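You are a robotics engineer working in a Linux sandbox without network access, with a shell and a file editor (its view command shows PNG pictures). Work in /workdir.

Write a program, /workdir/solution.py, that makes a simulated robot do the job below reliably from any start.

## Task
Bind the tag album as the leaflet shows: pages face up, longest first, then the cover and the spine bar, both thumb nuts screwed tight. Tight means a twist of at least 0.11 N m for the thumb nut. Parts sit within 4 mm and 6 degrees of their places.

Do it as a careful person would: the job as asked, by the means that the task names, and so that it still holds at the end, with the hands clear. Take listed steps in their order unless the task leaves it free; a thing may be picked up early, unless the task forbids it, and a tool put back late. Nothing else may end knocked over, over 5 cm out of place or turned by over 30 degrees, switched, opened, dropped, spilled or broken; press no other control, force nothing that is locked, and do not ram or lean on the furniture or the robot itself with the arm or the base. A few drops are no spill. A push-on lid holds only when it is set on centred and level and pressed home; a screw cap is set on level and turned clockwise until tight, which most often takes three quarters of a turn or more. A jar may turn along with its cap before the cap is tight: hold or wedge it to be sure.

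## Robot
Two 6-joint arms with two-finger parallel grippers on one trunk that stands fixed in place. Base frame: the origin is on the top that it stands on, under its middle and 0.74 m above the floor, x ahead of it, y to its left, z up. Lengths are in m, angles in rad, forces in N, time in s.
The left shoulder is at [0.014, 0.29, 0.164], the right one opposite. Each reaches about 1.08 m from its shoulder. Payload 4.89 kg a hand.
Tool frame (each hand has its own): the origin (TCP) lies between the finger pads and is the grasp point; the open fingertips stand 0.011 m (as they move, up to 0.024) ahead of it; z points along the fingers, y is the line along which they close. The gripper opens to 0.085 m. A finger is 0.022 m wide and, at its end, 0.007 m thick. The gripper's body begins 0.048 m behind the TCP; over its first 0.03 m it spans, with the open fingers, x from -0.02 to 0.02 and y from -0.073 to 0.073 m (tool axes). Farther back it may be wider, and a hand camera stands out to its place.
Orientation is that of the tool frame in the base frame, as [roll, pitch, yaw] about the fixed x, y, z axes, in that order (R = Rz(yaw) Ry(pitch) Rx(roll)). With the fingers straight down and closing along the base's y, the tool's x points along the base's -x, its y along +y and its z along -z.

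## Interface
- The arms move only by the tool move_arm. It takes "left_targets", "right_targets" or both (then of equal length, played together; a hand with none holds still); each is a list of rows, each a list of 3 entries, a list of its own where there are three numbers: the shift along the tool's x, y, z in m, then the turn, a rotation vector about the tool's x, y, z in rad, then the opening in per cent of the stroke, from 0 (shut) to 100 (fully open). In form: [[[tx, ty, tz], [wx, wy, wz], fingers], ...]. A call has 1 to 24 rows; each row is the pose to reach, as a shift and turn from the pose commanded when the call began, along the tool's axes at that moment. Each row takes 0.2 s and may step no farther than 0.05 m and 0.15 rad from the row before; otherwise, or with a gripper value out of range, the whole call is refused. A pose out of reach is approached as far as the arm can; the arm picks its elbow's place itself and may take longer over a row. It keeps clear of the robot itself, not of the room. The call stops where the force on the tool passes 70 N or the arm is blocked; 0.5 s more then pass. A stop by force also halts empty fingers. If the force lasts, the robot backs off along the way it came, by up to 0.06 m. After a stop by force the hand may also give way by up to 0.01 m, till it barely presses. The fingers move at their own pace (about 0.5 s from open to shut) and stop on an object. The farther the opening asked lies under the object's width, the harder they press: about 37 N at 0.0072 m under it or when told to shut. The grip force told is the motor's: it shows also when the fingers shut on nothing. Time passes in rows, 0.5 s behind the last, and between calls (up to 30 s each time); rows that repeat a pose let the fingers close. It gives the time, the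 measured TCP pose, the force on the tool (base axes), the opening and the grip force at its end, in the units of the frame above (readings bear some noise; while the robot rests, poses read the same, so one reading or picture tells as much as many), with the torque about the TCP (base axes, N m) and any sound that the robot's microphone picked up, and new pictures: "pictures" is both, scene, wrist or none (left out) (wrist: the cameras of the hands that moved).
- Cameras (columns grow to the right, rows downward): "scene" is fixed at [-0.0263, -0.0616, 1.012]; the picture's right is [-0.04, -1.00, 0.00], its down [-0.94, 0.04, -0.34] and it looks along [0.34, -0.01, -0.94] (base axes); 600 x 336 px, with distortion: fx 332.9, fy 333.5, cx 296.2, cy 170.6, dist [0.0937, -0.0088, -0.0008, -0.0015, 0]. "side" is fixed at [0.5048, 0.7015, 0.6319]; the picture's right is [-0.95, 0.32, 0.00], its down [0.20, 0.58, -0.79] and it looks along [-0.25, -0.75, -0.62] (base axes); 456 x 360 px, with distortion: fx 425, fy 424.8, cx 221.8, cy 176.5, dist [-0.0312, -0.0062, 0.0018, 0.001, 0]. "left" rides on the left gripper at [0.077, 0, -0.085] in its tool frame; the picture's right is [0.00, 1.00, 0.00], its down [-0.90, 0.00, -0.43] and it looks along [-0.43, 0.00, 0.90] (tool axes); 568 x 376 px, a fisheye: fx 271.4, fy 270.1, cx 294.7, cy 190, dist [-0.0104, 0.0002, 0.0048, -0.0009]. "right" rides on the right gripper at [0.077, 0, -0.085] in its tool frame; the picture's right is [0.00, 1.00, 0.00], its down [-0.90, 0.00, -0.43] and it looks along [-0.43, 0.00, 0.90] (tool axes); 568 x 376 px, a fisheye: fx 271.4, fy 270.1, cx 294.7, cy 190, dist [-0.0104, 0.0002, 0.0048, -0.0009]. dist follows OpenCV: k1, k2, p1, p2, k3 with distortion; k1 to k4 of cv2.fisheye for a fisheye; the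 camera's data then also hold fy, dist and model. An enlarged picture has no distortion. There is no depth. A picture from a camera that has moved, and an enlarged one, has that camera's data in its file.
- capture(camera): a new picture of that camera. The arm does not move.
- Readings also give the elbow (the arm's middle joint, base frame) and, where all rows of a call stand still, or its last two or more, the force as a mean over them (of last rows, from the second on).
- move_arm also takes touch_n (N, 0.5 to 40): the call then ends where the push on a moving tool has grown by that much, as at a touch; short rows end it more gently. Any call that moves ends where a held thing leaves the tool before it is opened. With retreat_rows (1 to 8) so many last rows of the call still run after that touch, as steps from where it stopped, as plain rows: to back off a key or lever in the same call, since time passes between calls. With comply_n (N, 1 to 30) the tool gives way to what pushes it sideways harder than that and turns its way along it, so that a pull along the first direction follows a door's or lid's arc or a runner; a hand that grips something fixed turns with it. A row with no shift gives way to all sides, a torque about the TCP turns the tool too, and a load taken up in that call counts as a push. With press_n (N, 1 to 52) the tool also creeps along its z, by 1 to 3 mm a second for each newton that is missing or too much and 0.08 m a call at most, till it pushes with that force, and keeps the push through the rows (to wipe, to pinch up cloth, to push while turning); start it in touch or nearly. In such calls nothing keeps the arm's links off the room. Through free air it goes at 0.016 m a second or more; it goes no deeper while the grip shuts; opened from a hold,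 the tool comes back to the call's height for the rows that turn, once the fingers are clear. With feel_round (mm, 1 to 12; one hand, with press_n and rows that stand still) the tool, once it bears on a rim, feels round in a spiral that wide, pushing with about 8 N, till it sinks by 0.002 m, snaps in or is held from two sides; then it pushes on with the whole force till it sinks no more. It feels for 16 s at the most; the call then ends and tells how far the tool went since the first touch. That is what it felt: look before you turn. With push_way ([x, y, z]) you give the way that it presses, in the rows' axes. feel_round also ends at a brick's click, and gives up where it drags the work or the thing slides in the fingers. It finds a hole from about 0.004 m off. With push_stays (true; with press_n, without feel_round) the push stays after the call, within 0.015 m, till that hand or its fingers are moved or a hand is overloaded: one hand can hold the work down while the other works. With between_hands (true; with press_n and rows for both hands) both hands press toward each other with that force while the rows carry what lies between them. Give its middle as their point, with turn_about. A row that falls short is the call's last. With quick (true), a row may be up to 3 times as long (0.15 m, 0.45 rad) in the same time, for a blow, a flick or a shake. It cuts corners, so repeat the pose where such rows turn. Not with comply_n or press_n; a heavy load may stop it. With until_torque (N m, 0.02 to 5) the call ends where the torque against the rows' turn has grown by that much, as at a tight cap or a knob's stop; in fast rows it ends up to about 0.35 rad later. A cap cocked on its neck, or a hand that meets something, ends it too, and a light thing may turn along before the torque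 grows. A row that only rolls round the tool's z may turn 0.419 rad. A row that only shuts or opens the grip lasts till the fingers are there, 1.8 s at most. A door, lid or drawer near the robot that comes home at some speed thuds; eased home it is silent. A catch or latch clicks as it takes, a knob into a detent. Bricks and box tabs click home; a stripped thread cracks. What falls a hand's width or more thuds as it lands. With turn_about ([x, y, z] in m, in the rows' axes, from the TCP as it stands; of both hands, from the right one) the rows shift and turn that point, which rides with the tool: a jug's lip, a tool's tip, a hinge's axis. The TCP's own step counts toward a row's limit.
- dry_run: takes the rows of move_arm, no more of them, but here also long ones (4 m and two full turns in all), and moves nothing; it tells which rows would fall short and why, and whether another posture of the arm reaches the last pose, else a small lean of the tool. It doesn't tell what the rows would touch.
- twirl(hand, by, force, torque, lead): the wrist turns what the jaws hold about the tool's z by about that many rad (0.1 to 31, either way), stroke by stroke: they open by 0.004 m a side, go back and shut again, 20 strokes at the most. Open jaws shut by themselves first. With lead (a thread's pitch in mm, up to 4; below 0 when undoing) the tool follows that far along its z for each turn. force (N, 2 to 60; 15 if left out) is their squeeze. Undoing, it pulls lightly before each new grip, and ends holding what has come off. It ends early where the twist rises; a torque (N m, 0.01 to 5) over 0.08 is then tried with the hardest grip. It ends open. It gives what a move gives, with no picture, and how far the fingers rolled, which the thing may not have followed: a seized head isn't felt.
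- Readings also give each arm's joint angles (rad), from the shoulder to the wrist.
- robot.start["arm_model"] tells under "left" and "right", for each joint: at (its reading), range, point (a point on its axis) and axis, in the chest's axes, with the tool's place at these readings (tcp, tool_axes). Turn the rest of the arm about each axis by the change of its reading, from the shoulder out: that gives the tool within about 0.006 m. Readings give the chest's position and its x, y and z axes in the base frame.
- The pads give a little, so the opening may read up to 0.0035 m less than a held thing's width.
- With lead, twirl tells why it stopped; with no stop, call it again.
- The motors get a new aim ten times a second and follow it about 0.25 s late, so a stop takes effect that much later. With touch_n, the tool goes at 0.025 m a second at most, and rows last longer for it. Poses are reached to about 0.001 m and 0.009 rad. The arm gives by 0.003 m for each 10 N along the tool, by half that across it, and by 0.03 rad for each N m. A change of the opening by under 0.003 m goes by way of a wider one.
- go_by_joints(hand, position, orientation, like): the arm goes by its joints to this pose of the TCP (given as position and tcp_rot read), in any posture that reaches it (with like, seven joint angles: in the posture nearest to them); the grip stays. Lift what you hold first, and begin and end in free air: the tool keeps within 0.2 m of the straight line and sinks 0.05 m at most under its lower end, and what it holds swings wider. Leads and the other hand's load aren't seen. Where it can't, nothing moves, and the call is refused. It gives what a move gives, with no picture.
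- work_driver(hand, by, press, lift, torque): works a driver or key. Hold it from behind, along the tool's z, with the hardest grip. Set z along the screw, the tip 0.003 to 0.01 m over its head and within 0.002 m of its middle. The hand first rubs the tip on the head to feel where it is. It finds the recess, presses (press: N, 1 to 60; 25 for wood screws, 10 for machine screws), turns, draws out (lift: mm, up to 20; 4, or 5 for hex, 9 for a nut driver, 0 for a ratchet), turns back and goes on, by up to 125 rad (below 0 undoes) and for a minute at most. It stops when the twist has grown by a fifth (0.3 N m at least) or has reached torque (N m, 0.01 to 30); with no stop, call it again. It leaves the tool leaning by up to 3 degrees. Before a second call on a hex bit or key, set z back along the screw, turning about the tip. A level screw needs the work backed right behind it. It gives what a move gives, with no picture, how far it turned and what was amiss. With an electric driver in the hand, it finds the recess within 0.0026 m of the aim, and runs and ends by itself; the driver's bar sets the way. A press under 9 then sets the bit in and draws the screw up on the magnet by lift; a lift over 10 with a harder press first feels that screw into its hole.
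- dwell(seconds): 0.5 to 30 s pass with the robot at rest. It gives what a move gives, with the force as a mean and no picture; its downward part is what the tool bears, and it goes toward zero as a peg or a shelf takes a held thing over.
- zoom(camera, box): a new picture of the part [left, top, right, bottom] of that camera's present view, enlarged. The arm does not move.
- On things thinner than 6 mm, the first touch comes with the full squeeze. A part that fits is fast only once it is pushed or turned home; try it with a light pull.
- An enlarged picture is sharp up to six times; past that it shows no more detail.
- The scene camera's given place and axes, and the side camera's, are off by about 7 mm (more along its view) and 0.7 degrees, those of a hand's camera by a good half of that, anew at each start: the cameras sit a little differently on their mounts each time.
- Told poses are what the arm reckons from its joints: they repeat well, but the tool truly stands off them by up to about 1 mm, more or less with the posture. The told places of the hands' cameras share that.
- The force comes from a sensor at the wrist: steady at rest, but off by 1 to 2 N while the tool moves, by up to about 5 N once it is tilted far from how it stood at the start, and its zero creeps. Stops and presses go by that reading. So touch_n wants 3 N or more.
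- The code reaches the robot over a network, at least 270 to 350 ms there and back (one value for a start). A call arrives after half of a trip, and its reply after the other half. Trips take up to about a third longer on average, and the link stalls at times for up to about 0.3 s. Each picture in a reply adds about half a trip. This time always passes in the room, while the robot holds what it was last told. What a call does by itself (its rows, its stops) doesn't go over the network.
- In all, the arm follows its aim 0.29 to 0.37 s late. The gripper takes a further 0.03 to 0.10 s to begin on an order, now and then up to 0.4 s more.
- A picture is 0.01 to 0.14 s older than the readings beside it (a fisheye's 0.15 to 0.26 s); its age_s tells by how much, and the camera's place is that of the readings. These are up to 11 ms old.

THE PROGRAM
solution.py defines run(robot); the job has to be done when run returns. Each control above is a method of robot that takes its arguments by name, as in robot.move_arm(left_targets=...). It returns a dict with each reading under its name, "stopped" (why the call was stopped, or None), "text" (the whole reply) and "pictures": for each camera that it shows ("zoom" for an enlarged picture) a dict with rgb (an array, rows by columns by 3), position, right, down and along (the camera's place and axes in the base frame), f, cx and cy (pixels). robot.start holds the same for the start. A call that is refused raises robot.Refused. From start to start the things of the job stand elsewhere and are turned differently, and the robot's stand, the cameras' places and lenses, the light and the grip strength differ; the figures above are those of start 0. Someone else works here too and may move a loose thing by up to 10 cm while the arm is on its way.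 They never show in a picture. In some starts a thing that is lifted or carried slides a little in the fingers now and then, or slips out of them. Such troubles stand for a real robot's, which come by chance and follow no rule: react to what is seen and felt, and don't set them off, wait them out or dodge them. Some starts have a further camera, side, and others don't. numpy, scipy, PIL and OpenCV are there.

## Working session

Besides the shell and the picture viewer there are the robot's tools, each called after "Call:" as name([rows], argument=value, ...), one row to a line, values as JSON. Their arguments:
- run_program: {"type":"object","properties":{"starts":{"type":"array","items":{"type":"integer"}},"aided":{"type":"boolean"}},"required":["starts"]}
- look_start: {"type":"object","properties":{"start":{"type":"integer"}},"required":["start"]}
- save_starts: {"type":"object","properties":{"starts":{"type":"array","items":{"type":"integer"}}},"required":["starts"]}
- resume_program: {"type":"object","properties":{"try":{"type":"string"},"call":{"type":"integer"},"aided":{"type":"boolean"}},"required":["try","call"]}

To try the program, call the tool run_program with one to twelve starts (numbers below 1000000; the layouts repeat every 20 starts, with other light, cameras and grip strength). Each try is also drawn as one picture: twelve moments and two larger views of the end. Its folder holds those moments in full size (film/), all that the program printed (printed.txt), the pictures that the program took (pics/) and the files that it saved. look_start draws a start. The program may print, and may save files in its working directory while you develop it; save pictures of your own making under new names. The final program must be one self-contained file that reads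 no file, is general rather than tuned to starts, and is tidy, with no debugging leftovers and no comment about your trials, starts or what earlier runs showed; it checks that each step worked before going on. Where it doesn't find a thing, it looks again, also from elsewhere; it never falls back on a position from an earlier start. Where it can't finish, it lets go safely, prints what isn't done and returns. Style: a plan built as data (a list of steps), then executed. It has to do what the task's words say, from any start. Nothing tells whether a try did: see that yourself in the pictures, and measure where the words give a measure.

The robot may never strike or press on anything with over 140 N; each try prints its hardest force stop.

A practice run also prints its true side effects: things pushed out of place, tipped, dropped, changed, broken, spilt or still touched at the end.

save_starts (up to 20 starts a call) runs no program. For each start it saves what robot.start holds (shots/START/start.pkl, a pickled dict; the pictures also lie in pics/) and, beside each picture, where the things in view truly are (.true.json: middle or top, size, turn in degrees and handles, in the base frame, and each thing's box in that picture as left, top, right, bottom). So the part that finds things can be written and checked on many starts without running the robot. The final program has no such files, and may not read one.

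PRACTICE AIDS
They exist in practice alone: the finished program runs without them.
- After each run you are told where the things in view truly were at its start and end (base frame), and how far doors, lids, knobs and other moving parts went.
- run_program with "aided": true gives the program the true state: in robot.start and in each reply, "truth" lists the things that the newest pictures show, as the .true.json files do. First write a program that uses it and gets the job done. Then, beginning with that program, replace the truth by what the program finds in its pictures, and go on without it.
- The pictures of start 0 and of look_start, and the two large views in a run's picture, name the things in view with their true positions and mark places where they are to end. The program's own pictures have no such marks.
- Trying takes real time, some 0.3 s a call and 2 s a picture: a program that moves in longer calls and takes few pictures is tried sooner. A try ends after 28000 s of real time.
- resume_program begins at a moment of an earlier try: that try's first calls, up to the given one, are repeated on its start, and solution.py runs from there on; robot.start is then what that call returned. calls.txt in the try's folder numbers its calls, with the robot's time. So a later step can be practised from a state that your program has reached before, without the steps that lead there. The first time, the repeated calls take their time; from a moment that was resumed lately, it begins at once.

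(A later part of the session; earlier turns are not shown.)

```bash
cd /workdir && cat dev/p4_bench.py
```

```text
# ---------------------------------------------------------------- looking, gripping and carrying

SWEEPS = [[(0.32, y, 0.20) for y in (-0.20, -0.03, 0.14, 0.31)],      # where the TCP stands for a search
          [(0.28, y, 0.23) for y in (0.36, 0.22, 0.08, -0.06)] + [(0.40, y, 0.22) for y in (0.05, -0.12, -0.30)]]
MID_BENCH = np.array([0.36, 0.03, 0.02])
GLANCES = (0, 0.4, -0.4, 0.8, -0.8)     # how the hand is turned for another look at a thing
LEAST_LEAN, MOST_LEAN = -0.43, 0.70     # beyond these the camera or the wrist comes too near the bench
CARRY_FLOOR = 0.032                     # a load passes over the loose parts at this height
PLAY = 0.010                            # by how much the open fingers stand wider than a part

# The foot of the robot's mast, and the near rim of the board in the axes of the back.
MAST = np.concatenate([[[x, y, 0.1] for x in np.linspace(-0.1, 0.08, 23) for y in np.linspace(-0.032, 0.032, 9)],
                       circle(0.055, 0.045, sides=48), circle(0.025, 0.14), circle(0.02, 0.2)])
BOARD_RIM = np.array([[x, y, -0.006] for x in np.arange(-0.47, 0.33, 0.005) for y in (0.130, 0.122, 0.114)])


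def struck(pose, opening, points, margin=0.0):
    """Which points the hand would meet, or miss by less than the margin, on its way along the fingers to this pose."""
    half = opening / 2
    boxes = [(-0.012, 0.012, half - MM, half + 0.009, tip_depth(opening) - 0.004),      # fingers
             (-0.020, 0.020, half, half + 0.030, -0.015),                               # knuckles
             (-0.040, 0.040, 0, 0.073, -0.045),                                         # body
             (0.040, 0.110, 0, 0.035, -0.055)]                                          # camera
    x, y, z = pose.inverse().at(points).T
    return np.any([(x > x0 - margin) & (x < x1 + margin) & (abs(y) >= y0) & (abs(y) < y1 + margin) & (z < end + margin)
                   for x0, x1, y0, y1, end in boxes], axis=0)


class Bench:
    """What is known of the things on the bench, and the means to look at them and to move them."""

    def __init__(self, robot):
        readings = dict(robot.start)
        self.hand, self.other = (Hand(robot, name, readings) for name in ("right", "left"))
        self.back = None
        self.plates = []          # in the order in which they are bound
        self.stacked = 0
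        self.nuts = []            # loose ones, where they were last seen
        self.capped = set()       # the posts that bear a nut
        self.far_limit = 0.56     # the leaflet and a shelf stand behind the parts
        self.load = self.held = None
        self.doubts = 0           # looks that showed nothing
        self.tried = []           # the grasps since a part was last put down

    # room

    def fixtures(self):
        """Points on what stands tall."""
        slope = [[self.far_limit + z / 2, y, z] for y in np.arange(-0.5, 0.5, 0.02) for z in np.arange(0, 0.2, 0.02)]
        return np.concatenate([slope, MAST])

    def obstacles(self, but):
        """Points on all that the hand should keep off."""
        points = [self.fixtures()]
        if self.back:
            points += [self.back.at(BOARD_RIM), self.back.at(face_points(LIP - BACK_LENGTH, LIP, 0))]
            points += [self.back.at(circle(NUT_RADIUS if y in self.capped else 0.003, z, y, 12))
                       for y in POSTS for z in np.arange(0, POST_HEIGHT + 0.006, 0.004)]
        points += [plate.supports for plate in self.plates]
        points += [thing.pose.at(thing.bulk) for thing in self.plates + self.nuts if thing is not but]
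        return np.concatenate(points)

    def choose(self, options, opening, but=None):
        """Of (cost, poses) options, the poses of the cheapest that is clear and in reach, or None."""
        hand, obstacles, fixtures = self.hand, self.obstacles(but), self.fixtures()
        options = [(cost + 10 * struck(poses[-1], opening, obstacles).any(), poses) for cost, poses in options
                   if hand.suits(poses[-1]) and not struck(poses[-1], opening, fixtures).any()]
        for _, poses in sorted(options, key=lambda option: option[0]):
            path = hand.route(poses[0]) + poses[1:]
            hits = np.array([struck(pose, opening, fixtures) for pose in path])
            if not np.any(hits & ~hits[0]) and hand.reaches(path):
                return poses
        return None

    def choose_grasp(self, options, opening, thing):
        """Chooses among poses that begin with an approach and a grasp, shunning tight grasps and failed ones."""
        obstacles = self.obstacles(but=thing)

        def drawback(grasp):
            tightness = sum(struck(grasp, opening, obstacles, margin).any() for margin in (0.002, 0.004))
            near = [tried.R.T @ grasp.R for tried in self.tried
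                    if np.linalg.norm(tried.at([0, 0, 0.02]) - grasp.at([0, 0, 0.02])) < 0.012]
            return 2.5 * tightness + 2 * sum(1 + (axes[0, 0] > 0.95) for axes in near if abs(axes[1, 1]) > 0.95)

        return self.choose([(cost + drawback(poses[1]), poses) for cost, poses in options], opening, thing)

    def out_of_reach(self, point, what):
        self.hand.misses.append(point)
        return Trouble(f"{what} is out of the {self.hand.name} hand's reach")

    def roll_cost(self, pose):
        """Grows with the wrist's roll between this pose and the one over the album."""
        return 0.05 * abs(self.hand.roll(pose) - self.hand.roll(self.over_album()))

    def over_album(self, spin=0.0):
        spot = self.back @ level([0, 0, 0], spin)
        return Pose(spot.at([-0.055, 0, 0]), fingers_down(spot.heading)).at_height(TRANSIT)

    def change_hands(self):
        self.hand.park()
        self.hand, self.other = self.other, self.hand
        self.hand.stand_by()
        if self.hand.back_height:
            self.back = self.back.at_height(self.hand.back_height)
            self.view_album()

    def use_hand_at(self, point, goal=None):
        """Changes hands if the other one is better placed to work there, and then at the goal."""
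        def strain(hand):
            return hand.strain(point) + (0 if goal is None else 0.3 * hand.strain(goal))

        if strain(self.other) < strain(self.hand) - 0.015:
            self.change_hands()

    # looking

    @property
    def glance(self):
        return GLANCES[self.doubts % len(GLANCES)]

    def view_of(self, points, margin, heading, z=TRANSIT):
        """Goes over these points, with the camera as near that heading as may be, and looks."""
        middle = np.mean(points, axis=0)
        options = []
        for aside in (0, 0.05, 0.1):
            for spin in np.arange(-5, 7) * np.pi / 6:
                side = heading + self.glance + spin
                pose = Pose(middle - aside * way(side), fingers_down(side)).at_height(z)
                options.append((abs(spin) + 30 * aside, [pose]))
        poses = self.choose(options, STROKE)
        if not poses:
            raise self.out_of_reach(middle, f"a view of {middle.round(2)}")
        self.hand.opening = STROKE
        self.hand.travel(poses[0])
        return self.hand.look(points, margin)

    def view_round(self, point):
        return self.view_of([point], 0.14, np.pi / 2, z=0.17)

    def sweep(self, stations):
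        """Views that together cover the bench."""
        for x, y, z in stations:
            station = Pose(np.array([x, y, z]), fingers_down(np.pi / 2))
            poses = self.choose([(shift, [station.shifted([shift, 0, 0])]) for shift in (0, 0.04, 0.08)], STROKE)
            if poses:
                self.hand.opening = STROKE
                self.hand.travel(poses[0])
                yield self.hand.look([[x - 0.29, y - 0.1, 0.01], [x + 0.22, y + 0.16, 0.01]], 0)

    def search(self, point):
        """Ever more views: first round a point, then of the whole bench, then from other places."""
        yield self.view_round(point)
        for stations in SWEEPS:
            yield from self.sweep(stations)

    def view_album(self):
        """Looks at the spine end and follows the posts, for the back has some play in its brackets."""
        self.hand.opening = max(self.hand.opening, 0.065)
        self.hand.travel(self.over_album(self.glance))
        view = self.hand.look(self.back.at([[0, 0, POST_HEIGHT], [-0.085, 0, THICKNESS * self.stacked]]), 0.035)
        self.follow_posts(view)
        return view

    def follow_posts(self, view):
        """Fits the back to the tips of its bare posts; tells whether they show."""
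        bare = [y for y in POSTS if y not in self.capped]
        if not bare:
            return False
        guesses = [self.back @ level([x * MM, y * MM, 0], 0) for x in (-1.5, 0, 1.5) for y in (-1.5, 0, 1.5)]
        slack = (0.005, 0.005, 0.0001, 0.001, 0.001, 0.03 if len(bare) > 1 else 0.001)
        match = best_fit(post_edges(bare, 0.007), [view], guesses, 0.8 * MM, slack, tries=9)
        if match.support > 0.6:
            self.back = level(match.pose.p, match.pose.heading)
        return match.support > 0.6

    def locate_album(self):
        """Makes sure of the album's place; if it has been shifted, finds it by its uppermost sheet."""
        known, view = self.back, self.view_album()
        if self.follow_posts(view):
            return
        top = self.plates[min(self.stacked, len(self.plates) - 1) - 1] if self.stacked else None
        for view in chain([view], self.search(known.p)):
            pose = find_plate(top, view, [top.pose]) if top else find_back([view])
            if pose and pose.tilt < 0.1:
                self.back = level(pose.p, pose.heading).at_height(known.p[2])
                if self.follow_posts(self.view_album()) or top:
                    for index, plate in enumerate(self.plates[:self.stacked]):
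                        plate.pose = self.seat(index)
                    return
                self.back = known

    def seat(self, index):
        return self.back @ level((index + 1) * THICKNESS * UP, 0)

    def close_look(self, plate):
        """The plate's pose as seen from over the place where it should be, or None."""
        if np.linalg.norm((plate.pose.p - self.back.p)[:2]) < 0.005:
            view, seat = self.view_album(), self.seat(self.stacked)
            return find_plate(plate, view, [plate.pose] + [seat.shifted(z * UP) for z in (0, 0.003, 0.006)])
        middle, heading = plate.pose.at(plate.centre), plate.pose.heading
        self.use_hand_at(middle)
        if plate.kind == "bar":
            heading = min(heading, heading + np.pi, key=lambda side: self.roll_cost(Pose(middle, fingers_down(side))))
        return find_plate(plate, self.view_of(plate.pose.at(plate.corners()), 0.025, heading), [plate.pose])

    def locate_plate(self, plate):
        """Measures a plate from close by, after a search if it is not where it was."""
        for _ in range(3):
            expected = plate.pose.at(plate.centre)
            pose = self.close_look(plate)
            if pose and np.linalg.norm((pose.at(plate.centre) - expected)[:2]) < 0.04:
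                plate.pose = pose
                return
            if not pose:
                self.doubts += 1
                pose = next(filter(None, (find_plate(plate, view) for view in self.search(expected))), None)
            if not pose:
                break
            plate.pose = pose
        raise Trouble(f"{plate} is not to be found")

    def loose_spots(self, view):
        """Where the view seems to show nuts that are not on a post."""
        on_posts = [self.back.at([0, y, POST_HEIGHT]) for y in self.capped]
        return [spot for spot in nut_spots(view, on_posts) if spot[0] < self.far_limit + 0.03]

    def note_nuts(self, spots):
        """Lists the places of loose nuts, those that were seen most often first."""
        groups = sorted(clusters(spots, np.array, 0.025), key=len, reverse=True)
        self.nuts = [Nut(level(np.median(group, axis=0), 0)) for group in groups]

    def nut_places(self):
        """Places to look for a nut: where one was seen, round that, and then all over the bench."""
        while self.nuts:
            last = self.nuts.pop(0).pose.p
            yield last
            yield from self.loose_spots(self.view_round(last))
        for stations in SWEEPS:
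            self.note_nuts([spot for view in self.sweep(stations) for spot in self.loose_spots(view)])
            while self.nuts:
                yield self.nuts.pop(0).pose.p

    def locate_nut(self, goal):
        """Finds a loose nut and puts it first in the list; gives the view that shows it."""
        for place in self.nut_places():
            self.use_hand_at(place, goal)
            spots = self.loose_spots(self.view_of([place], 0.06, self.back.heading))
            for spot in sorted(spots, key=lambda spot: np.linalg.norm(spot - place))[:3]:
                view = self.hand.look([spot], 0.018)
                pose = find_nut(view, spot)
                if pose:
                    self.nuts = [Nut(pose)] + [nut for nut in self.nuts if np.linalg.norm(nut.pose.p - pose.p) > 0.02]
                    return view
            self.doubts += bool(spots)
        self.doubts += 1
        raise Trouble("no loose nut is to be found")

    # handling

    def grip(self, thing, grasp, width, leeway=0.0):
        """Feels its way down to the grasp, shuts the fingers and checks that they hold about that width."""
        hand = self.hand
        self.tried.append(grasp)
        hand.opening = width + PLAY
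        hand.move(grasp.backed_off(0.02), step=0.015)
        if hand.line(grasp, step=0.004, touch_n=4):
            if (grasp.inverse() @ hand.pose).p[2] < -5.5 * MM:
                raise Trouble("something is in the fingers' way")
            hand.line(hand.aim.backed_off(tip_depth(width) - tip_depth(width + PLAY) + 0.5 * MM))
        hand.set_fingers(width - leeway - 0.0065)
        if abs(hand.width - width) > leeway + 0.0035:
            raise Trouble("the fingers have not caught the part")
        hand.holding = min(hand.width, width - leeway)
        self.load, self.held = thing, hand.pose.inverse() @ thing.pose

    def let_go(self):
        hand = self.hand
        if hand.holding:
            self.tried = []
        self.load.pose = hand.pose @ self.held
        self.load, hand.holding = None, 0.0
        hand.set_fingers(min(hand.width + PLAY, STROKE))

    def carry(self, *stations):
        """Takes the load through these places, low over the bench and higher only near the album."""
        hand = self.hand
        tips = [[x, y * (hand.width / 2 + 0.008), tip_depth(hand.width)] for x in (-0.011, 0.011) for y in (-1, 1)]
        bulk = np.concatenate([self.held.at(self.load.bulk), tips])
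        top = self.back.p[2] + POST_HEIGHT + (0.012 if self.capped else 0.005)

        def at_safe_height(pose):
            points = pose.at(bulk)
            off = abs(self.back.inverse().at(points) - BACK_CORNERS.mean(axis=0))[:, :2]
            gap = np.linalg.norm(np.maximum(off - [BACK_LENGTH / 2, WIDTH / 2], 0), axis=1).min()
            return pose.shifted((np.interp(gap, [0.025, 0.065], [top, CARRY_FLOOR]) - points[:, 2].min()) * UP)

        lifted = hand.aim.backed_off(0.015)
        path = [lifted.at_height(max(lifted.p[2], at_safe_height(lifted).p[2]))]
        hand.move(path[0], step=0.015)
        for station in stations:
            path += [at_safe_height(pose) for pose in hand.arc(path[-1], station.at_height(path[-1].p[2]), 0.025)]
        rows = [pose for one, other in zip(path, path[1:]) for pose in between(one, other, 0.03)]
        hand.arrived(path[-1], hand.play(rows + rows[-1:]))

    def set_down(self, options, opening):
        """Carries the load to the best of these tool poses, lowers it there until it touches and lets go."""
        poses = self.choose([(cost, [tool.at_height(TRANSIT), tool]) for cost, tool in options], opening, self.load)
        if not poses:
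            raise Trouble("there is no place in reach to put the part down")
        self.carry(poses[-1])
        self.hand.line(poses[-1].shifted(-0.012 * UP), step=0.004, touch_n=3)
        self.let_go()
        self.hand.move(self.hand.aim.backed_off(0.03))

    def put_plate_back(self):
        """Lays the plate in hand on the ribs that it came from."""
        plate = self.load
        face = self.held @ TURNED_OVER if self.held.R[2, 2] > 0 else self.held
        tools = [plate.home @ spin @ face.inverse() for spin in (ORIGIN, level([2 * plate.centre[0], 0, 0], np.pi))]
        tools = [pose for tool in tools for pose in (tool, Pose(tool.p, fingers_down(tool.heading)))]
        self.set_down([(rank, tool) for rank, tool in enumerate(tools) if tool.tilt > np.pi - 0.45], WIDTH + PLAY)

    def stand_nut_up(self):
        """Sets the nut in hand down in the open, in reach of both hands and as upright as a lean of the hand allows."""
        axis = self.held.R[:, 2]
        lean = np.clip(np.arctan2(axis[0], -axis[2]), LEAST_LEAN, MOST_LEAN)
        obstacles, options = self.obstacles(but=self.load), []
        for plate, shift in product(self.plates[:-1], (-0.09, 0, 0.09)):
            spot = plate.home.at(plate.centre + [shift, 0, -0.004])
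            room = np.linalg.norm((obstacles - spot)[:, :2], axis=1).min()
            strain = self.hand.strain(spot) + self.other.strain(spot)
            cost = 200 * max(0.05 - room, 0) + 30 * strain + 10 * abs(spot[0] - MID_BENCH[0])
            for heading in plate.home.heading + np.arange(4) * np.pi / 2:
                axes = fingers_down(heading, lean)
                tool = Pose(spot - axes @ self.held.p, axes)
                options.append((cost + np.linalg.norm(spot - self.load.pose.p) + self.roll_cost(tool), tool))
        self.set_down(options, 2 * NUT_RADIUS + PLAY)
```

```bash
cd /workdir && cat dev/p1_geometry.py dev/p2a_fit.py; cat dev/lab.py; cat /tmp/t7.py; cat /tmp/t8.py; cat /tmp/x_load.py | cut -c1-200
```

```text
"""Binds the tag album: the pages longest first, the cover, the spine bar and two thumb nuts.

Whichever hand is better placed does the work while the other waits high above it. Each hand's
camera is first calibrated on a label. Every part is then measured by fitting a model of its edges
to enlarged pictures: where it lies, again in the fingers, and once more where it has been put.
The steps are listed in PLAN at the end; one that runs into trouble is taken up again from a fresh look.
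"""
from dataclasses import dataclass
from functools import cached_property
from itertools import chain, product

import cv2
import numpy as np
from scipy.optimize import least_squares
from scipy.spatial.transform import Rotation

MM = 0.001
UP = np.array([0.0, 0.0, 1.0])


# ---------------------------------------------------------------- geometry

def unit(vector):
    return vector / np.linalg.norm(vector, axis=-1, keepdims=True)


def turn(rotvec):
    return Rotation.from_rotvec(rotvec).as_matrix()


def rotvec(matrix):
    return Rotation.from_matrix(matrix).as_rotvec()


def swing(start, end):
    """The shortest rotation that takes one unit vector to another."""
    axis = np.cross(start, end)
    size = np.linalg.norm(axis)
    if size < 1e-9:
        return np.eye(3) if start @ end > 0 else turn([np.pi, 0, 0])
    return turn(axis / size * np.arctan2(size, start @ end))


def way(heading):
    return np.array([np.cos(heading), np.sin(heading), 0.0])


def heading_of(vector):
    return float(np.arctan2(vector[1], vector[0]))


def fingers_down(heading, lean=0.0):
    """Tool axes with the fingers down and the camera's side toward the heading, raised by the lean."""
    x = way(heading)
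    return np.column_stack([x, np.cross(-UP, x), -UP]) @ turn([0, lean, 0])


@dataclass
class Pose:
    p: np.ndarray
    R: np.ndarray

    def __matmul__(self, other):
        return Pose(self.at(other.p), self.R @ other.R)

    def at(self, points):
        return np.asarray(points, float) @ self.R.T + self.p

    def inverse(self):
        return Pose(-self.R.T @ self.p, self.R.T)

    def shifted(self, shift):
        return Pose(self.p + shift, self.R)

    def at_height(self, z):
        return Pose(np.array([self.p[0], self.p[1], z]), self.R)

    def backed_off(self, distance):
        return self.shifted(-distance * self.R[:, 2])

    def nudged(self, change):
        """Shifted and turned along its own axes by a six-vector."""
        return self @ Pose(np.asarray(change[:3], float), turn(change[3:]))

    @property
    def tilt(self):
        return float(np.arccos(np.clip(self.R[2, 2], -1, 1)))

    @property
    def heading(self):
        return heading_of(self.R[:, 0])


def level(position, heading):
    return Pose(np.array(position, float), turn(UP * heading))


ORIGIN = level([0, 0, 0], 0)
TURNED_ROUND = level([0, 0, 0], np.pi)


def between(start, end, step):
    """Poses along the straight line from start to end, no more than a row's step apart."""
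    span = start.inverse() @ end
    change = np.r_[span.p, rotvec(span.R)]
    count = int(max(np.linalg.norm(change[:3]) / step, np.linalg.norm(change[3:]) / 0.141)) + 1
    return [start.nudged(change * share) for share in np.linspace(0, 1, count + 1)[1:]]


def tip_depth(opening):
    """How far the fingertips stand ahead of the TCP at this opening."""
    return float(np.sqrt(0.0572 ** 2 - (opening / 2 - 0.0053) ** 2) - 0.033)


# ---------------------------------------------------------------- pictures

def tint(rgb):
    """A colour without its brightness."""
    grey = np.mean(rgb, axis=-1, keepdims=True)
    return (rgb - grey) / (grey + 20)


def convex_patches(channel, levels, least_area):
    """The hulls of all nearly convex patches that stand above any of the levels."""
    for threshold in levels:
        contours, _ = cv2.findContours((channel > threshold).astype(np.uint8), cv2.RETR_CCOMP, cv2.CHAIN_APPROX_SIMPLE)
        for contour in contours:
            area = -cv2.contourArea(contour, oriented=True)
            if area > least_area:
                hull = cv2.convexHull(contour)
                if len(hull) >= 4 and area > 0.7 * cv2.contourArea(hull):
                    yield hull


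class View:
    """A hand camera's picture; `error` is how the camera truly sits against its told pose."""

    def __init__(self, picture, error, tool, opening):
        self.data, self.tool, self.opening = picture, tool, opening
        self.rgb = picture["rgb"]
        axes = np.column_stack([picture[key] for key in ("right", "down", "along")])
        self.told = Pose(np.array(picture["position"], float), turn(rotvec(axes)))
        self.camera = self.told @ error
        self.focal = np.array([picture["f"], picture.get("fy", picture["f"])])
        self.middle = np.array([picture["cx"], picture["cy"]])
        self.blur = max(1.0, self.focal[0] / 900)     # much enlarged pictures bear more smoothing of their grain

    def project(self, points, camera=None):
        local = (camera or self.camera).inverse().at(points)
        flat = local[..., :2]
        if self.data.get("model") == "fisheye":
            radius = np.linalg.norm(flat, axis=-1, keepdims=True) + 1e-12
            angle = np.arctan2(radius, local[..., 2:])
            bend = 1 + sum(k * angle ** (2 * n + 2) for n, k in enumerate(self.data["dist"]))
            flat = flat / radius * angle * bend
        else:
            flat = flat / np.maximum(local[..., 2:], 1e-3)
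        return flat * self.focal + self.middle

    def rays(self, pixels):
        """Lines of sight through pixels of an enlarged picture."""
        flat = (pixels - self.middle) / self.focal
        return unit(np.concatenate([flat, np.ones_like(flat[..., :1])], axis=-1)) @ self.camera.R.T

    def on_plane(self, ray, z):
        return self.camera.p + ray * (z - self.camera.p[2]) / ray[2]

    def holds(self, pixels):
        return np.all((pixels >= 2) & (pixels < np.array(self.rgb.shape[1::-1]) - 3), axis=-1)

    def shows(self, points):
        """Which points lie within the picture and not behind a finger."""
        back = self.tool.inverse()
        eye = back.at(self.camera.p)
        sight = back.at(points) - eye
        enters, leaves = ((eye[0] - x) / np.maximum(-sight[..., 0], 1e-6) for x in (0.012, -0.012))
        past_tips = (tip_depth(self.opening) - eye[2]) / np.maximum(sight[..., 2], 1e-6)
        last = np.minimum(np.minimum(leaves, past_tips), 1)
        hidden = (last > enters) & (np.abs(eye[1] + last * sight[..., 1]) > self.opening / 2 + MM)
        return self.holds(self.project(points)) & ~hidden

    def sample(self, image, points):
        """An image's values where a grid of points shows."""
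        return cv2.remap(image, self.project(points).astype(np.float32), None, cv2.INTER_LINEAR)

    @cached_property
    def smooth(self):
        return cv2.GaussianBlur(self.rgb.astype(np.float32), (0, 0), self.blur)

    @cached_property
    def slopes(self):
        """Colour gradients along the columns and the rows, against the brightness around."""
        grey = self.smooth.mean(axis=2, keepdims=True)
        image = (2 * self.smooth - grey) / (cv2.GaussianBlur(grey, (0, 0), 15)[..., None] + 20)
        return [cv2.Sobel(image, -1, dx, 1 - dx, scale=self.blur / 8) for dx in (1, 0)]

    @cached_property
    def faint(self):
        """The edge strength that hardly stands out from the grain."""
        return 0.015 + 3 * float(np.median(np.linalg.norm(self.slopes[0], axis=-1)))

    @cached_property
    def quads(self):
        """The corners of all four-sided patches of some colour or brightness."""
        logs = np.log(self.smooth + 12)
        red, green, blue = np.moveaxis(logs, -1, 0)
        found = {}
        for channel in (logs.min(axis=2) / 2, logs.max(axis=2) / 1.5, red - green, green - blue, red - blue):
            for signed in (channel, -channel):
                for hull in convex_patches(signed, np.arange(signed.min(), signed.max(), 0.05), 400):
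                    quad = cv2.approxPolyN(hull, 4).reshape(-1, 2).astype(np.float32)
                    if cv2.contourArea(hull) > 0.93 * cv2.contourArea(quad) and self.holds(quad).all():
                        found[np.round(np.sort(quad, axis=0) / 3).tobytes()] = quad.astype(float)
        return list(found.values())

    @cached_property
    def brass(self):
        """The golden patches, each as its line of sight and the angles that it spans."""
        red, green, blue = np.moveaxis(np.log(self.smooth + 6), -1, 0)
        found = {}
        for hull in convex_patches((green - blue) * (red > green), np.arange(0.3, 1.3, 0.07), 12):
            rays = self.rays(hull[:, 0])
            axes = swing(UP, unit(rays.mean(axis=0)))
            local = rays @ axes
            middle, size, _ = cv2.minAreaRect((local[:, :2] / local[:, 2:]).astype(np.float32))
            key = np.round(np.array(cv2.boundingRect(hull)) / 2).tobytes()
            found[key] = (axes @ unit(np.r_[middle, 1]), min(size), max(size))
        return list(found.values())


# ---------------------------------------------------------------- edge models and their fit

def circle(radius, z, y=0.0, sides=24):
    angles = np.arange(sides) * 2 * np.pi / sides
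    return np.column_stack([radius * np.cos(angles), y + radius * np.sin(angles), np.full(sides, z)])


def rectangle(low, high, width, z):
    return np.array([[high, -width / 2, z], [high, width / 2, z], [low, width / 2, z], [low, -width / 2, z]])


def segments(starts, spans, one_face, other_face):
    """Edge samples as rows of (point, tangent, normal of one face, normal of the other)."""
    samples = []
    for start, span, one, other in zip(*np.broadcast_arrays(starts, spans, one_face, other_face)):
        count = int(np.linalg.norm(span) / (1.5 * MM)) + 1
        samples += [[start + span * (k + 0.5) / count, unit(span), one, other] for k in range(count)]
    return np.array(samples)


def drawn(ring, face=UP):
    """A closed line that shows whenever its face does."""
    return segments(ring, np.roll(ring, -1, axis=0) - ring, face, np.zeros(3))


def solid(*rings):
    """The edges of a body given by its sections from the bottom up; clockwise ones make a hole."""
    rings = np.array(rings)
    along, up = np.roll(rings, -1, axis=1) - rings, np.diff(rings, axis=0)
    walls = unit(np.cross(along[:-1], up))
    faces = [-UP, *walls, UP]
    edges = [segments(rings[k], along[k], faces[k], faces[k + 1]) for k in range(len(rings))]
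    edges += [segments(rings[k], up[k], walls[k], np.roll(walls[k], 1, axis=0)) for k in range(len(walls))]
    return np.concatenate(edges)


def match_edges(edges, pose, view, reach):
    """Pairs the samples that show with edges about `reach` near in the picture.

    Gives their points, how far off their edges lie (pixels), the normals, weights and the reach in pixels.
    """
    points = pose.at(edges[:, 0])
    least = np.where(edges[:, 3].any(axis=1, keepdims=True), 0, 0.15)     # a drawn line does not show edge-on
    facing = np.einsum("nfk,nk->nf", edges[:, 2:] @ pose.R.T, unit(view.camera.p - points)) > least
    shown = (facing[:, 0] != facing[:, 1]) & view.shows(points)
    if not shown.any():
        return None
    edges, points = edges[shown], points[shown]
    pixels = view.project(points)
    tangents = unit(view.project(points + 0.1 * MM * edges[:, 1] @ pose.R.T) - pixels)
    normals = tangents[:, ::-1] * [1, -1]
    width = np.clip(reach * view.focal[0] / np.mean(view.camera.inverse().at(points)[:, 2]), 1.2, 40)
    offsets = np.arange(-np.ceil(2 * width) - 1, np.ceil(2 * width) + 2)
    probes = (pixels[:, None] + offsets[:, None] * normals[:, None]).astype(np.float32)
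    by_x, by_y = (cv2.remap(image, probes, None, cv2.INTER_LINEAR) for image in view.slopes)
    across, along = (np.linalg.norm(by_x * axis[:, :1, None] + by_y * axis[:, 1:, None], axis=-1)
                     for axis in (normals, tangents))
    strength = np.maximum(across - along, 0)
    before, middle, after = strength[:, :-2], strength[:, 1:-1], strength[:, 2:]
    peak = (middle > before) & (middle >= after)
    places = offsets[1:-1] + peak * 0.5 * (after - before) / np.maximum(2 * middle - before - after, 1e-9)
    worth = peak * middle ** 2 / (middle ** 2 + view.faint ** 2) * np.exp(-0.5 * (places / width) ** 2)
    best = np.arange(len(points)), np.argmax(worth * middle ** 0.25, axis=1)
    return edges[:, 0], places[best], normals, worth[best], width


@dataclass
class Match:
    """A pose with the share of its edges that the pictures bear out, and a score that also counts their number."""
    pose: Pose = None
    support: float = 0.0
    score: float = -np.inf


def judge(edges, views, pose, reach):
    matches = [match_edges(edges, pose, view, reach) for view in views]
    weights = np.concatenate([match[3] for match in matches if match] or [[]])
    if len(weights) < 20:
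        return Match()
    return Match(pose, float(weights.mean()), float(np.sum(weights - 0.5)))


def fit(edges, views, guess, reach, slack):
    """Lays the edges on those in the views; `slack` is the guess's doubt along and about its own axes."""
    pose = guess
    for span in np.r_[np.geomspace(reach, 0.3 * MM, 7), 0.3 * MM]:
        off = guess.inverse() @ pose
        rows, values = [np.diag(1 / np.array(slack))], [-np.r_[off.p, rotvec(off.R)] / slack]
        for view in views:
            match = match_edges(edges, pose, view, span)
            if match:
                points, gaps, normals, weights, width = match
                motions = np.concatenate([np.broadcast_to(np.eye(3), (len(points), 3, 3)),
                                          np.cross(np.eye(3), points[:, None])], axis=1)
                moved = view.project(pose.at(points[:, None] + 1e-5 * motions)) - view.project(pose.at(points))[:, None]
                gain = np.sqrt(weights) / (2 * width)
                rows.append(np.einsum("npk,nk->np", moved / 1e-5, normals) * gain[:, None])
                values.append(gaps * gain)
        pose = pose.nudged(np.linalg.lstsq(np.concatenate(rows), np.concatenate(values), rcond=None)[0])
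    return judge(edges, views, pose, 0.3 * MM)


def best_fit(edges, views, guesses, reach, slack, tries=6):
    """Fits the most promising guesses and gives the best outcome."""
    if len(guesses) > tries:
        guesses = sorted(guesses, key=lambda guess: -judge(edges, views, guess, reach / 2).score)[:tries]
    return max([fit(edges, views, guess, reach, slack) for guess in guesses], key=lambda m: m.score, default=Match())
import sys,glob; sys.path.insert(0,'/workdir/dev')
from logs import *; from mont import mont
for f in sorted(glob.glob('/workdir/dev/p[12]*.py')): exec(compile(open(f).read(),f,'exec'))
np.set_printoptions(precision=4,suppress=True,linewidth=170)
def view(e,err=None):
    return View(e['pic'],err or ORIGIN,Pose(*e['tool']),e['width'])
def draw(v,edges,pose,im=None,col=(0,255,0),k=2):
    if im is None: im=cv2.resize(np.ascontiguousarray(v.rgb[...,::-1]),None,fx=k,fy=k,interpolation=cv2.INTER_CUBIC)
    r=match_edges(edges,pose,v,0.3*MM)
    if r is None: return im
    for p,w in zip(v.project(pose.at(r[0])),r[3]):
        cv2.circle(im,tuple(int(x) for x in np.round(((p+0.5)*k-0.5)*16)),20,col if w>0.4 else (0,0,255),-1,cv2.LINE_AA,4)
    return im
def things(e,name,size=None): return [t for t in e['truth'] if t['name']==name and (size is None or t['size'][0]==size)]
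def show(P): return f"{(P.p*1000).round(2)} hd {np.degrees(P.heading):.2f} n {np.degrees(P.R[:2,2]).round(2)}"
import json
def plain(run,n,opening=0.085):
    d=json.load(open(f'/workdir/runs/{run}/pics/{n:03d}_zoom.json')); d['rgb']=cv2.imread(f'/workdir/runs/{run}/pics/{n:03d}_zoom.png')[...,::-1].copy()
    return View(d,ORIGIN,Pose(np.array(d['position'])+[0,0,1.0],np.eye(3)@turn([0,-np.pi/2,0])),0.5)
MOUNT=Pose(np.array([0.077,0,-0.085]),turn(rotvec(np.column_stack([[0,1,0],[-0.9023,0,-0.4312],[-0.4312,0,0.9023]]))))
def plain(run,n,opening=0.085):
    d=json.load(open(f'/workdir/runs/{run}/pics/{n:03d}_zoom.json')); d['rgb']=cv2.imread(f'/workdir/runs/{run}/pics/{n:03d}_zoom.png')[...,::-1].copy()
    v=View(d,ORIGIN,ORIGIN,opening); v.tool=v.told@MOUNT.inverse(); return v
exec(open('/tmp/t3.py').read().split("def run(cb)")[0])
res6=pickle.load(open('/tmp/res6.pkl','rb'))
def run(co):
    c,out=co
    ref=max((m for o in out for m in o),key=lambda m:m[1])
    L=pickle.load(open(c[0],'rb')); va,vb=mk(L[c[1]-1]),mk(L[c[1]])
    mid=np.array(vb.rgb.shape[1::-1])/2
    spot=min(nut_spots(va),key=lambda s:np.linalg.norm(vb.project(s)-mid))
    p=find_nut(vb,spot)
    return c,(None if p is None else (round(float(p.R[:,2]@ref[2]),3),round(float(np.linalg.norm(p.p-ref[3]))*1000,1)))
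with Pool(2) as Q: R=Q.map(run,res6)
print([r for r in R if r[1] is None or r[1][0]<0.995 or r[1][1]>2], len(R))
# false places: bare wood, leaflet, post, album
R='035_start123455'
for n in (374,377,383,388,391,401):
    v=plain(R,n); rng=np.random.default_rng(n); hits=[]
    for k in range(5):
        px=rng.uniform(0.25,0.75,2)*v.rgb.shape[1::-1]; hits.append(find_nut(v,v.on_plane(v.rays(px),0.015)) is not None)
    print(n,hits)
for a,b in ((362,363),(370,371),(397,398)):
    va,vb=plain(R,a),plain(R,b); print(find_nut(vb,min(nut_spots(va),key=lambda s:np.linalg.norm(s-[0.131,0.177,0.009]))).R[:,2])
exec(open('dev/lab.py').read())
from multiprocessing import Pool
cv2.setNumThreads(1)
A0=[UP,-UP]+[turn(way(h)*t)@UP for t,c in ((0.6,6),(np.pi/2,12),(2.5,6)) for h in np.arange(c)*2*np.pi/c]
R='035_start123455'
jobs=[]
for n,z in ((374,0.025),(383,0.02),(401,0.03),(391,0.03),(358,0.03)):
    v=plain(R,n); red,g,blue=np.moveaxis(v.smooth,-1,0)
    mask=((blue+6)/(red+6)<0.35); ys,xs=np.nonzero(mask); rng=np.random.default_rng(n)
    for k in rng.choice(len(xs),16): jobs.append((n,xs[k],ys[k],z))
def run(j):
    n,x,y,z=j; v=plain(R,n); s=v.on_plane(v.rays(np.array([x,y],float)),z)
    old=fit_nut([v],[Pose(s,swing(UP,a)) for a in A0],2*MM); new=find_nut(v,s)
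    d=lambda p: None if p is None else (round(judge(NUT_EDGES,[v],p,0.3*MM).support,2),(p.p*1000).round().tolist(),round(float(unit(v.camera.p-p.p)@p.R[:,2]),2))
    return n,d(old),d(new)
with Pool(2) as P:
    for r in P.map(run,jobs):
        if r[1] or r[2]: print(r)
print(len(jobs))

_g = Bench.grip
def _grip(self, thing, grasp, *a):
    _say('try grip', _show(grasp), 'thing', _show(thing.pose), 'y.axis', round(float(grasp.R[:, 1] @ thing.pose.R[:, 2]), 2)); return _g(self, thing, grasp, *a)
Bench.grip = _grip
_S = pickle.loads(bytes.fromhex('800495cc0f0000000000007d94288c046261636b948c166e756d70792e5f636f72652e6d756c74696172726179948c0c5f7265636f6e7374727563749493948c056e756d7079948c076e6461727261799493944
_hi = Hand.__init__
def _init(self, robot, name, readings):
    class _Fake: start = {'arm_model': {name: {'point': [list(_S['hands'][name][3]) + [0]]}}}
    _hi(self, _Fake, name, readings); self.robot = robot
Hand.__init__ = _init
def _load(job):
    job.hand.call('dwell', seconds=0.5)
    job.back = Pose(*_S['back']); job.far_limit = _S['far']; job.nuts = [Nut(level(p, 0)) for p in _S['nuts']]
    if job.hand.name != _S['hand']: job.hand, job.other = job.other, job.hand
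    for h in (job.hand, job.other):
        p, R, h.back_height, _ = _S['hands'][h.name]; h.camera_error = Pose(p, R); h.aim = h.pose
    job.plates = [Plate(k, l, lip, c, Pose(p, R), Pose(hp, hR)) for k, l, lip, c, p, R, hp, hR in _S['plates']]
    job.stacked = 8
PLAN[:] = [('load', _load, ()), ('nut', Job.set_nut_on, (POSTS[0],))]
```

```bash
cd /workdir && mkdir -p keep/d8 && cp dev/p*.py keep/d8/ && cat dev/p3_hand.py && cat dev/logs.py && tail -60 runs/036_start10255/dbg.txt | cut -c1-200; cat /tmp/t3.py
```

```text
# ---------------------------------------------------------------- the arms

STROKE = 0.085
SHOULDER_HEIGHT, UPPER_ARM, FOREARM = 0.164, 0.425, 0.392
WRIST_ASIDE, WRIST_AHEAD = 0.133, 0.100     # from the forearm's end to the wrist
HAND_LENGTH = 0.242                         # from the wrist to the TCP
ROLL_MARGIN = 0.3                           # kept off the ends of the last joint's range
ELBOW_ROOM = 0.045                          # an elbow that stands out farther beside its base may meet a wall
EASY_REACH = (0.39, 0.84)                   # the distances from its base at which an arm works freely
TRANSIT = 0.095                             # a TCP height at which fingers and load clear the album


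class Trouble(Exception):
    """A step did not work out."""


class Hand:
    """One arm with its gripper and camera. `aim` follows the pose that is commanded."""

    def __init__(self, robot, name, readings):
        self.robot, self.name, self.readings = robot, name, readings
        self.side = 1 if name == "left" else -1
        self.base = np.array(robot.start["arm_model"][name]["point"][0][:2])
        self.aim = self.pose
        self.opening = min(self.width, STROKE)
        self.holding = 0.0            # the width of what it holds
        self.misses = []              # places that it could not get to
        self.camera_error = ORIGIN
        self.lens = None
        self.back_height = None       # as this arm reckons it

    # readings

    def reading(self, key):
        return np.array(self.readings[f"{self.name}_{key}"], float)

    @property
    def pose(self):
        return Pose(self.reading("position"), Rotation.from_euler("xyz", self.reading("tcp_rot")).as_matrix())

    @property
    def width(self):
        return float(self.reading("width"))

    def call(self, control, **arguments):
        try:
            reply = getattr(self.robot, control)(**arguments)
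        except self.robot.Refused as refusal:
            raise Trouble(f"{control} was refused: {refusal}") from None
        self.readings.update(reply)
        return reply

    # posture

    def wrist(self, pose):
        return pose.backed_off(HAND_LENGTH).p - np.r_[self.base, SHOULDER_HEIGHT]

    def plane(self, pose):
        """The heading of the upper arm and the forearm."""
        wrist = self.wrist(pose)
        return heading_of(wrist) + self.side * np.arcsin(min(1, WRIST_ASIDE / np.linalg.norm(wrist[:2])))

    def roll(self, pose):
        """The tool's heading against the arm's, counted within the last joint's range."""
        return (heading_of(swing(pose.R[:, 2], -UP) @ pose.R[:, 0]) - self.plane(pose)) % (2 * np.pi)

    def has_room(self, pose):
        """Whether the elbow keeps in beside the arm's base, and the forearm's end well over the bench."""
        ahead, wrist = way(self.plane(pose)), self.wrist(pose)
        pitch = np.arctan2(pose.R[:, 2] @ ahead, -pose.R[2, 2])
        out, up = wrist @ ahead - WRIST_AHEAD * np.cos(pitch), wrist[2] - WRIST_AHEAD * np.sin(pitch)
        span = np.hypot(out, up)
        bend = np.arccos(np.clip((UPPER_ARM ** 2 + span ** 2 - FOREARM ** 2) / (2 * UPPER_ARM * span), -1, 1))
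        elbow_out = self.side * ahead[1] * UPPER_ARM * np.cos(np.arctan2(up, out) + bend)
        return elbow_out < ELBOW_ROOM and SHOULDER_HEIGHT + up > 0.11

    def suits(self, pose):
        return ROLL_MARGIN < self.roll(pose) < 2 * np.pi - ROLL_MARGIN and self.has_room(pose)

    def strain(self, point):
        """Zero where the arm works freely; it grows with the distance from there and with each miss."""
        radius = np.linalg.norm(point[:2] - self.base)
        misses = sum(np.linalg.norm((point - miss)[:2]) < 0.05 for miss in self.misses)
        return max(EASY_REACH[0] - radius, radius - EASY_REACH[1], 0) + misses

    # paths

    def arc(self, start, end, step):
        """Poses round the arm's base from start to end, rolling the way that the wrist can."""
        ends = []
        for pose in (start, end):
            out = pose.p[:2] - self.base
            ends.append(np.r_[np.linalg.norm(out), heading_of(out), pose.p[2], self.plane(pose) + self.roll(pose),
                              rotvec(swing(-UP, pose.R[:, 2]))])
        span = ends[1] - ends[0]
        length = np.linalg.norm([span[0], span[1] * max(ends[0][0], ends[1][0]), span[2]])
        count = int(max(length / step, (abs(span[3]) + np.linalg.norm(span[4:])) / 0.14)) + 1
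        poses = []
        for share in np.linspace(0, 1, count + 1)[1:]:
            radius, bearing, z, heading, *lean = ends[0] + share * span
            poses.append(Pose(np.r_[self.base, z] + radius * way(bearing), turn(lean) @ fingers_down(heading)))
        return poses

    def route(self, end):
        """The way to a pose: a point straight up, an arc, and the pose, straight down from its end."""
        near = np.linalg.norm((end.p - self.aim.p)[:2]) < 0.02 and np.linalg.norm(rotvec(self.aim.R.T @ end.R)) < 0.2
        start, over = (pose if near else pose.at_height(max(pose.p[2], TRANSIT)) for pose in (self.aim, end))
        return [start, *self.arc(start, over, 0.03 if self.holding else 0.04), end]

    def rows(self, poses):
        """The rows for these poses; a turn that passes a half turn is counted on."""
        back, spin, rows = self.aim.inverse(), np.zeros(3), []
        for pose in (back @ pose for pose in poses):
            short = rotvec(pose.R)
            long = short * (1 - 2 * np.pi / (np.linalg.norm(short) + 1e-12))
            spin = long if np.linalg.norm(long - spin) < np.linalg.norm(short - spin) else short
            rows.append([pose.p.tolist(), spin.tolist(), float(np.clip(100 * self.opening / STROKE, 0, 100))])
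        return rows

    def reaches(self, path):
        """Whether the arm can follow these poses."""
        if not self.suits(path[-1]) or not all(map(self.has_room, path[1:])):
            return False
        samples = [path[0], *path[-3:0:-(len(path) // 20 + 1)][::-1], *path[-2:]]
        return "fall short" not in self.robot.dry_run(**{f"{self.name}_targets": self.rows(samples)})["text"]

    # motion

    def play(self, poses, **options):
        """Runs through the poses and tells why the arm stopped early, if it did."""
        for first in range(0, len(poses), 24):
            batch = poses[first:first + 24]
            went = np.linalg.norm(batch[-1].p - self.aim.p) > 2 * MM
            targets = {f"{self.name}_targets": self.rows(batch)}
            stopped = self.call("move_arm", **targets, pictures="none", **options)["stopped"]
            off = batch[-1].inverse() @ self.pose
            if stopped or np.linalg.norm(off.p) > 2.5 * MM:
                self.aim = self.pose
            else:
                self.aim = batch[-1].nudged(0.25 * went * np.r_[off.p, rotvec(off.R)])
            if self.width < self.holding - 2.5 * MM:
                self.holding = 0.0
                raise Trouble("the part slipped out of the fingers")
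            if stopped:
                return stopped
        return None

    def line(self, end, step=0.03, rest=0, **options):
        poses = between(self.aim, end, step)
        return self.play(poses + poses[-1:] * rest, **options)

    def arrived(self, end, stopped):
        if stopped or np.linalg.norm(self.pose.p - end.p) > 4 * MM:
            self.misses.append(end.p)
            raise Trouble(f"the {self.name} hand did not get to {end.p.round(3)}: {stopped or 'out of reach'}")

    def move(self, end, **options):
        self.arrived(end, self.line(end, **options))

    def rise(self, z=TRANSIT):
        if self.pose.p[2] < z - 2 * MM:
            self.move(self.aim.at_height(z))

    def travel(self, end):
        """Goes up, over and down to a pose, and comes to rest there."""
        start, *arc, _ = self.route(end)
        if start.p[2] > self.aim.p[2] + 2 * MM:
            self.move(start)
            _, *arc, _ = self.route(end)
        self.arrived(arc[-1], self.play(arc + arc[-1:]))
        if arc[-1].p[2] > end.p[2] + MM:
            self.move(end, rest=1)

    def set_fingers(self, opening):
        self.opening = opening
        self.play([self.aim] * 3)

    def stand_by(self):
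        """Goes to a place over its own side of the bench."""
        self.travel(Pose(np.array([0.40, 0.2 * self.side, 0.3]), fingers_down(np.pi)))

    def park(self):
        """Goes up so high that the other arm can work beneath it."""
        self.stand_by()
        self.travel(Pose(np.array([0.45, 0.2 * self.side, 0.55]), fingers_down(np.pi)))

    def twirl(self, angle, torque, pitch):
        """Screws in what stands between the fingers, until the twist rises to that torque at the latest."""
        self.call("twirl", hand=self.name, by=angle, force=15, torque=torque, lead=pitch / MM)
        self.aim, self.opening = self.pose, self.width

    def wrench(self, enough):
        """Turns what stands between the fingers clockwise with the hardest grip; gives the twist that it bore.

        The twist swings as the flats of a nut pass the pads, and a single high reading counts for less.
        """
        opening = self.opening
        self.play(self.arc(self.aim, Pose(self.aim.p, fingers_down(self.plane(self.aim) + 2.0)), 0.03))
        zero = np.mean([self.call("dwell", seconds=0.5)[f"{self.name}_torque"][2] for _ in range(3)])
        self.set_fingers(0)
        highest = borne = 0.0
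        for _ in range(12):
            self.play([self.aim.nudged([0, 0, 0, 0, 0, 0.12])])
            twist = self.reading("torque")[2] - zero
            highest, borne = max(highest, twist), max(borne, min(highest, twist), twist - 0.04)
            if borne > enough:
                break
        self.set_fingers(opening)
        return borne

    # camera

    def look(self, points, margin):
        """An enlarged picture of these points and of a margin round them."""
        if not self.lens:
            whole = View(self.call("capture", camera=self.name)["pictures"][self.name], ORIGIN, self.pose, self.width)
            self.lens = whole, self.pose.inverse() @ whole.told
        whole, mount = self.lens
        corners = np.array([[x, y, 0] for x in (-margin, margin) for y in (-margin, margin)])
        region = (np.reshape(points, (-1, 1, 3)) + corners).reshape(-1, 3)
        pixels = whole.project(region, self.pose @ mount @ self.camera_error)
        size = np.array(whole.rgb.shape[1::-1])
        low = np.clip(pixels.min(axis=0), 0, size - 40)
        high = np.clip(pixels.max(axis=0), low + 40, size)
        reply = self.call("zoom", camera=self.name, box=[int(v) for v in np.r_[low, high]])
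        return View(reply["pictures"]["zoom"], self.camera_error, self.pose, self.width)
import pickle,cv2,numpy as np,sys
sys.path.insert(0,'/workdir/dev')
def load(run):
    L=pickle.load(open(f'/workdir/runs/{run}/log.pkl','rb'))
    for e in L:
        e['pic']['rgb']=cv2.imdecode(e['png'],1)
    return L
def bgr(e,label=True):
    im=np.ascontiguousarray(e['pic']['rgb'][...,::-1])
    if label: cv2.putText(im,e['tag'],(4,18),0,0.6,(0,0,255),2)
    return im
[463s #310] pic71 nut None sup 0.79 
[463s #310] pic71 nut None sup 0.89 
[463s #310] trouble (screw the first nut tight): the nut is no longer where it was
[473s #315] view_album back [275.7 168.1  13.5] hd 90.0 tilt 0.0 sup 0.69
[475s #317] view_album back [275.6 168.2  13.5] hd 90.1 tilt 0.0 sup 0.69
[475s #318] pic74 nut None sup 0.24 
[475s #318] check_post None
[479s #322] pic76 nut [76.  87.   5.1] hd 0.0 tilt 177.8 sup 0.91 
[479s #330] choose: tried 8 [84.7 96.9 24.9] hd -131.3 tilt 139.9
[490s #333] pic77 nut None sup 0.79 
[490s #333] pic77 nut None sup 0.87 
[490s #333] trouble (screw the first nut tight): the nut is no longer where it was
[503s #339] view_album back [275.7 168.7  13.5] hd 90.1 tilt 0.0 sup 0.83
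[505s #341] view_album back [275.7 168.7  13.5] hd 90.1 tilt 0.0 sup 0.84
[505s #342] pic80 nut None sup 0.32 
[505s #342] check_post None
[509s #346] pic82 nut [75.  86.5  5. ] hd -0.0 tilt 178.0 sup 0.92 
[509s #349] choose: tried 3 [87.4 91.2 24.8] hd -159.4 tilt 139.9
[521s #353] pic83 nut None sup 0.76 
[521s #353] pic83 nut None sup 0.89 
[521s #353] trouble (screw the first nut tight): the nut is no longer where it was
[532s #358] view_album back [275.6 168.3  13.5] hd 90.1 tilt 0.0 sup 0.81
[534s #360] view_album back [275.6 168.4  13.5] hd 90.0 tilt 0.0 sup 0.83
[534s #361] pic86 nut None sup 0.28 
[534s #361] check_post None
[538s #365] pic88 nut [76.  86.7  5.1] hd 0.0 tilt 177.8 sup 0.92 
[538s #374] choose: tried 9 [84.1 97.1 24.9] hd -127.7 tilt 139.9
[550s #377] pic89 nut None sup 0.84 
[550s #377] pic89 nut None sup 0.87 
[550s #377] trouble (screw the first nut tight): the nut is no longer where it was
[560s #382] view_album back [275.5 168.3  13.5] hd 90.0 tilt 0.0 sup 0.75
[562s #384] view_album back [275.7 168.4  13.5] hd 90.0 tilt 0.0 sup 0.73
[562s #385] pic92 nut None sup 0.28 
[562s #385] check_post None
[566s #389] pic94 nut [76.1 86.6  4.9] hd 0.0 tilt 177.9 sup 0.91 
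[566s #398] choose: tried 9 [84.5 96.8 24.7] hd -129.4 tilt 139.9
[578s #401] pic95 nut None sup 0.84 
[578s #401] pic95 nut None sup 0.85 
[578s #401] trouble (screw the first nut tight): the nut is no longer where it was
[591s #407] view_album back [275.5 168.5  13.5] hd 90.1 tilt 0.0 sup 0.78
[593s #409] view_album back [275.5 168.5  13.5] hd 90.1 tilt 0.0 sup 0.80
[593s #410] pic98 nut None sup 0.30 
[593s #410] check_post None
[605s #415] pic100 nut [74.9 86.7  5. ] hd -0.0 tilt 177.9 sup 0.92 
[605s #417] choose: tried 2 [87.  92.1 24.8] hd -155.8 tilt 139.9
[617s #421] pic101 nut None sup 0.85 
[617s #421] pic101 nut None sup 0.91 
[617s #421] trouble (screw the first nut tight): the nut is no longer where it was
[626s #426] view_album back [275.8 168.3  13.5] hd 90.2 tilt 0.0 sup 0.68
[628s #428] view_album back [275.8 168.4  13.5] hd 90.0 tilt 0.0 sup 0.67
[628s #429] pic104 nut None sup 0.25 
[628s #429] check_post None
[632s #433] pic106 nut [76.1 86.8  5. ] hd 0.0 tilt 177.8 sup 0.91 
[632s #441] choose: tried 8 [84.9 96.7 24.8] hd -131.4 tilt 139.9
[643s #444] pic107 nut None sup 0.81 
[643s #444] pic107 nut None sup 0.86 
[643s #444] trouble (screw the first nut tight): the nut is no longer where it was
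[643s #444] NOT DONE: screw the first nut tight; screw the second nut tight; check the first nut again; take the hand away
[648s #447] done: let go
[652s #448] done: take the hand away
exec(open('dev/lab.py').read())
import pickle,time
from multiprocessing import Pool
cv2.setNumThreads(1)
res=pickle.load(open('/tmp/res2.pkl','rb'))
cases=[]
for c,out in res:
    best=max((m for o in out for m in o),key=lambda m:m[0])
    if best[2][2]<0.9 or any(m[2]@best[2]<0.99 or m[1]<0.68 for o in out for m in o): cases.append((c,best))
print(len(cases))
def mk(e):
    p=dict(e['pic']); p['rgb']=cv2.imdecode(e['png'],1); return View(p,Pose(*e['err']),Pose(*e['tool']),e['width'])
def axes_(spec): return [UP,-UP]+[turn(way(h)*t)@UP for t,c in spec for h in np.arange(c)*2*np.pi/c]
A0=axes_(((0.6,6),(np.pi/2,12),(2.5,6))); A1=axes_(((0.6,6),(np.pi/2,24),(2.5,6)))
def run(cb):
    c,best=cb
    L=pickle.load(open(c[0],'rb')); va,vb=mk(L[c[1]-1]),mk(L[c[1]])
    mid=np.array(vb.rgb.shape[1::-1])/2
    spot=min(nut_spots(va),key=lambda s:np.linalg.norm(vb.project(s)-mid))
    ray=unit(spot-vb.camera.p); side=swing(UP,ray); out=[]
    rng=np.random.default_rng(c[1]+5)
    for k in range(3):
        s=spot+(side@np.r_[rng.normal(0,0.5*MM,2),rng.normal(0,4*MM)] if k else 0)
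        def go(g,reach=2*MM): return best_fit(NUT_EDGES,[vb],[Pose(p,swing(UP,a)) for p,a in g],reach,ROUND,tries=999)
        ms=[go([(s,a) for a in A0],3*MM),
            go([(s+d*a,a) for a in A0 for d in (-1.5*MM,0,1.5*MM)]),
            go([(s+d*a,a) for a in A0 for d in (0,1*MM,2*MM)]),
            go([(s+d*ray,a) for a in A1 for d in (-0.008,0,0.008)]),
            go([(s+d*ray+e*a,a) for a in A0 for d in (-0.008,0,0.008) for e in (0,1.5*MM)])]
        out.append([0 if m.support>=0.68 and m.pose.R[:,2]@best[2]>0.99 else 1 if m.support<0.68 else 2 for m in ms])
    return out
with Pool(2) as P: R=np.concatenate(P.map(run,cases))
for j,n in enumerate(['reach3','axis+-1.5','axis 0,1,2','A1 depth','depth x axis']): print(n,np.bincount(R[:,j],minlength=3))
```

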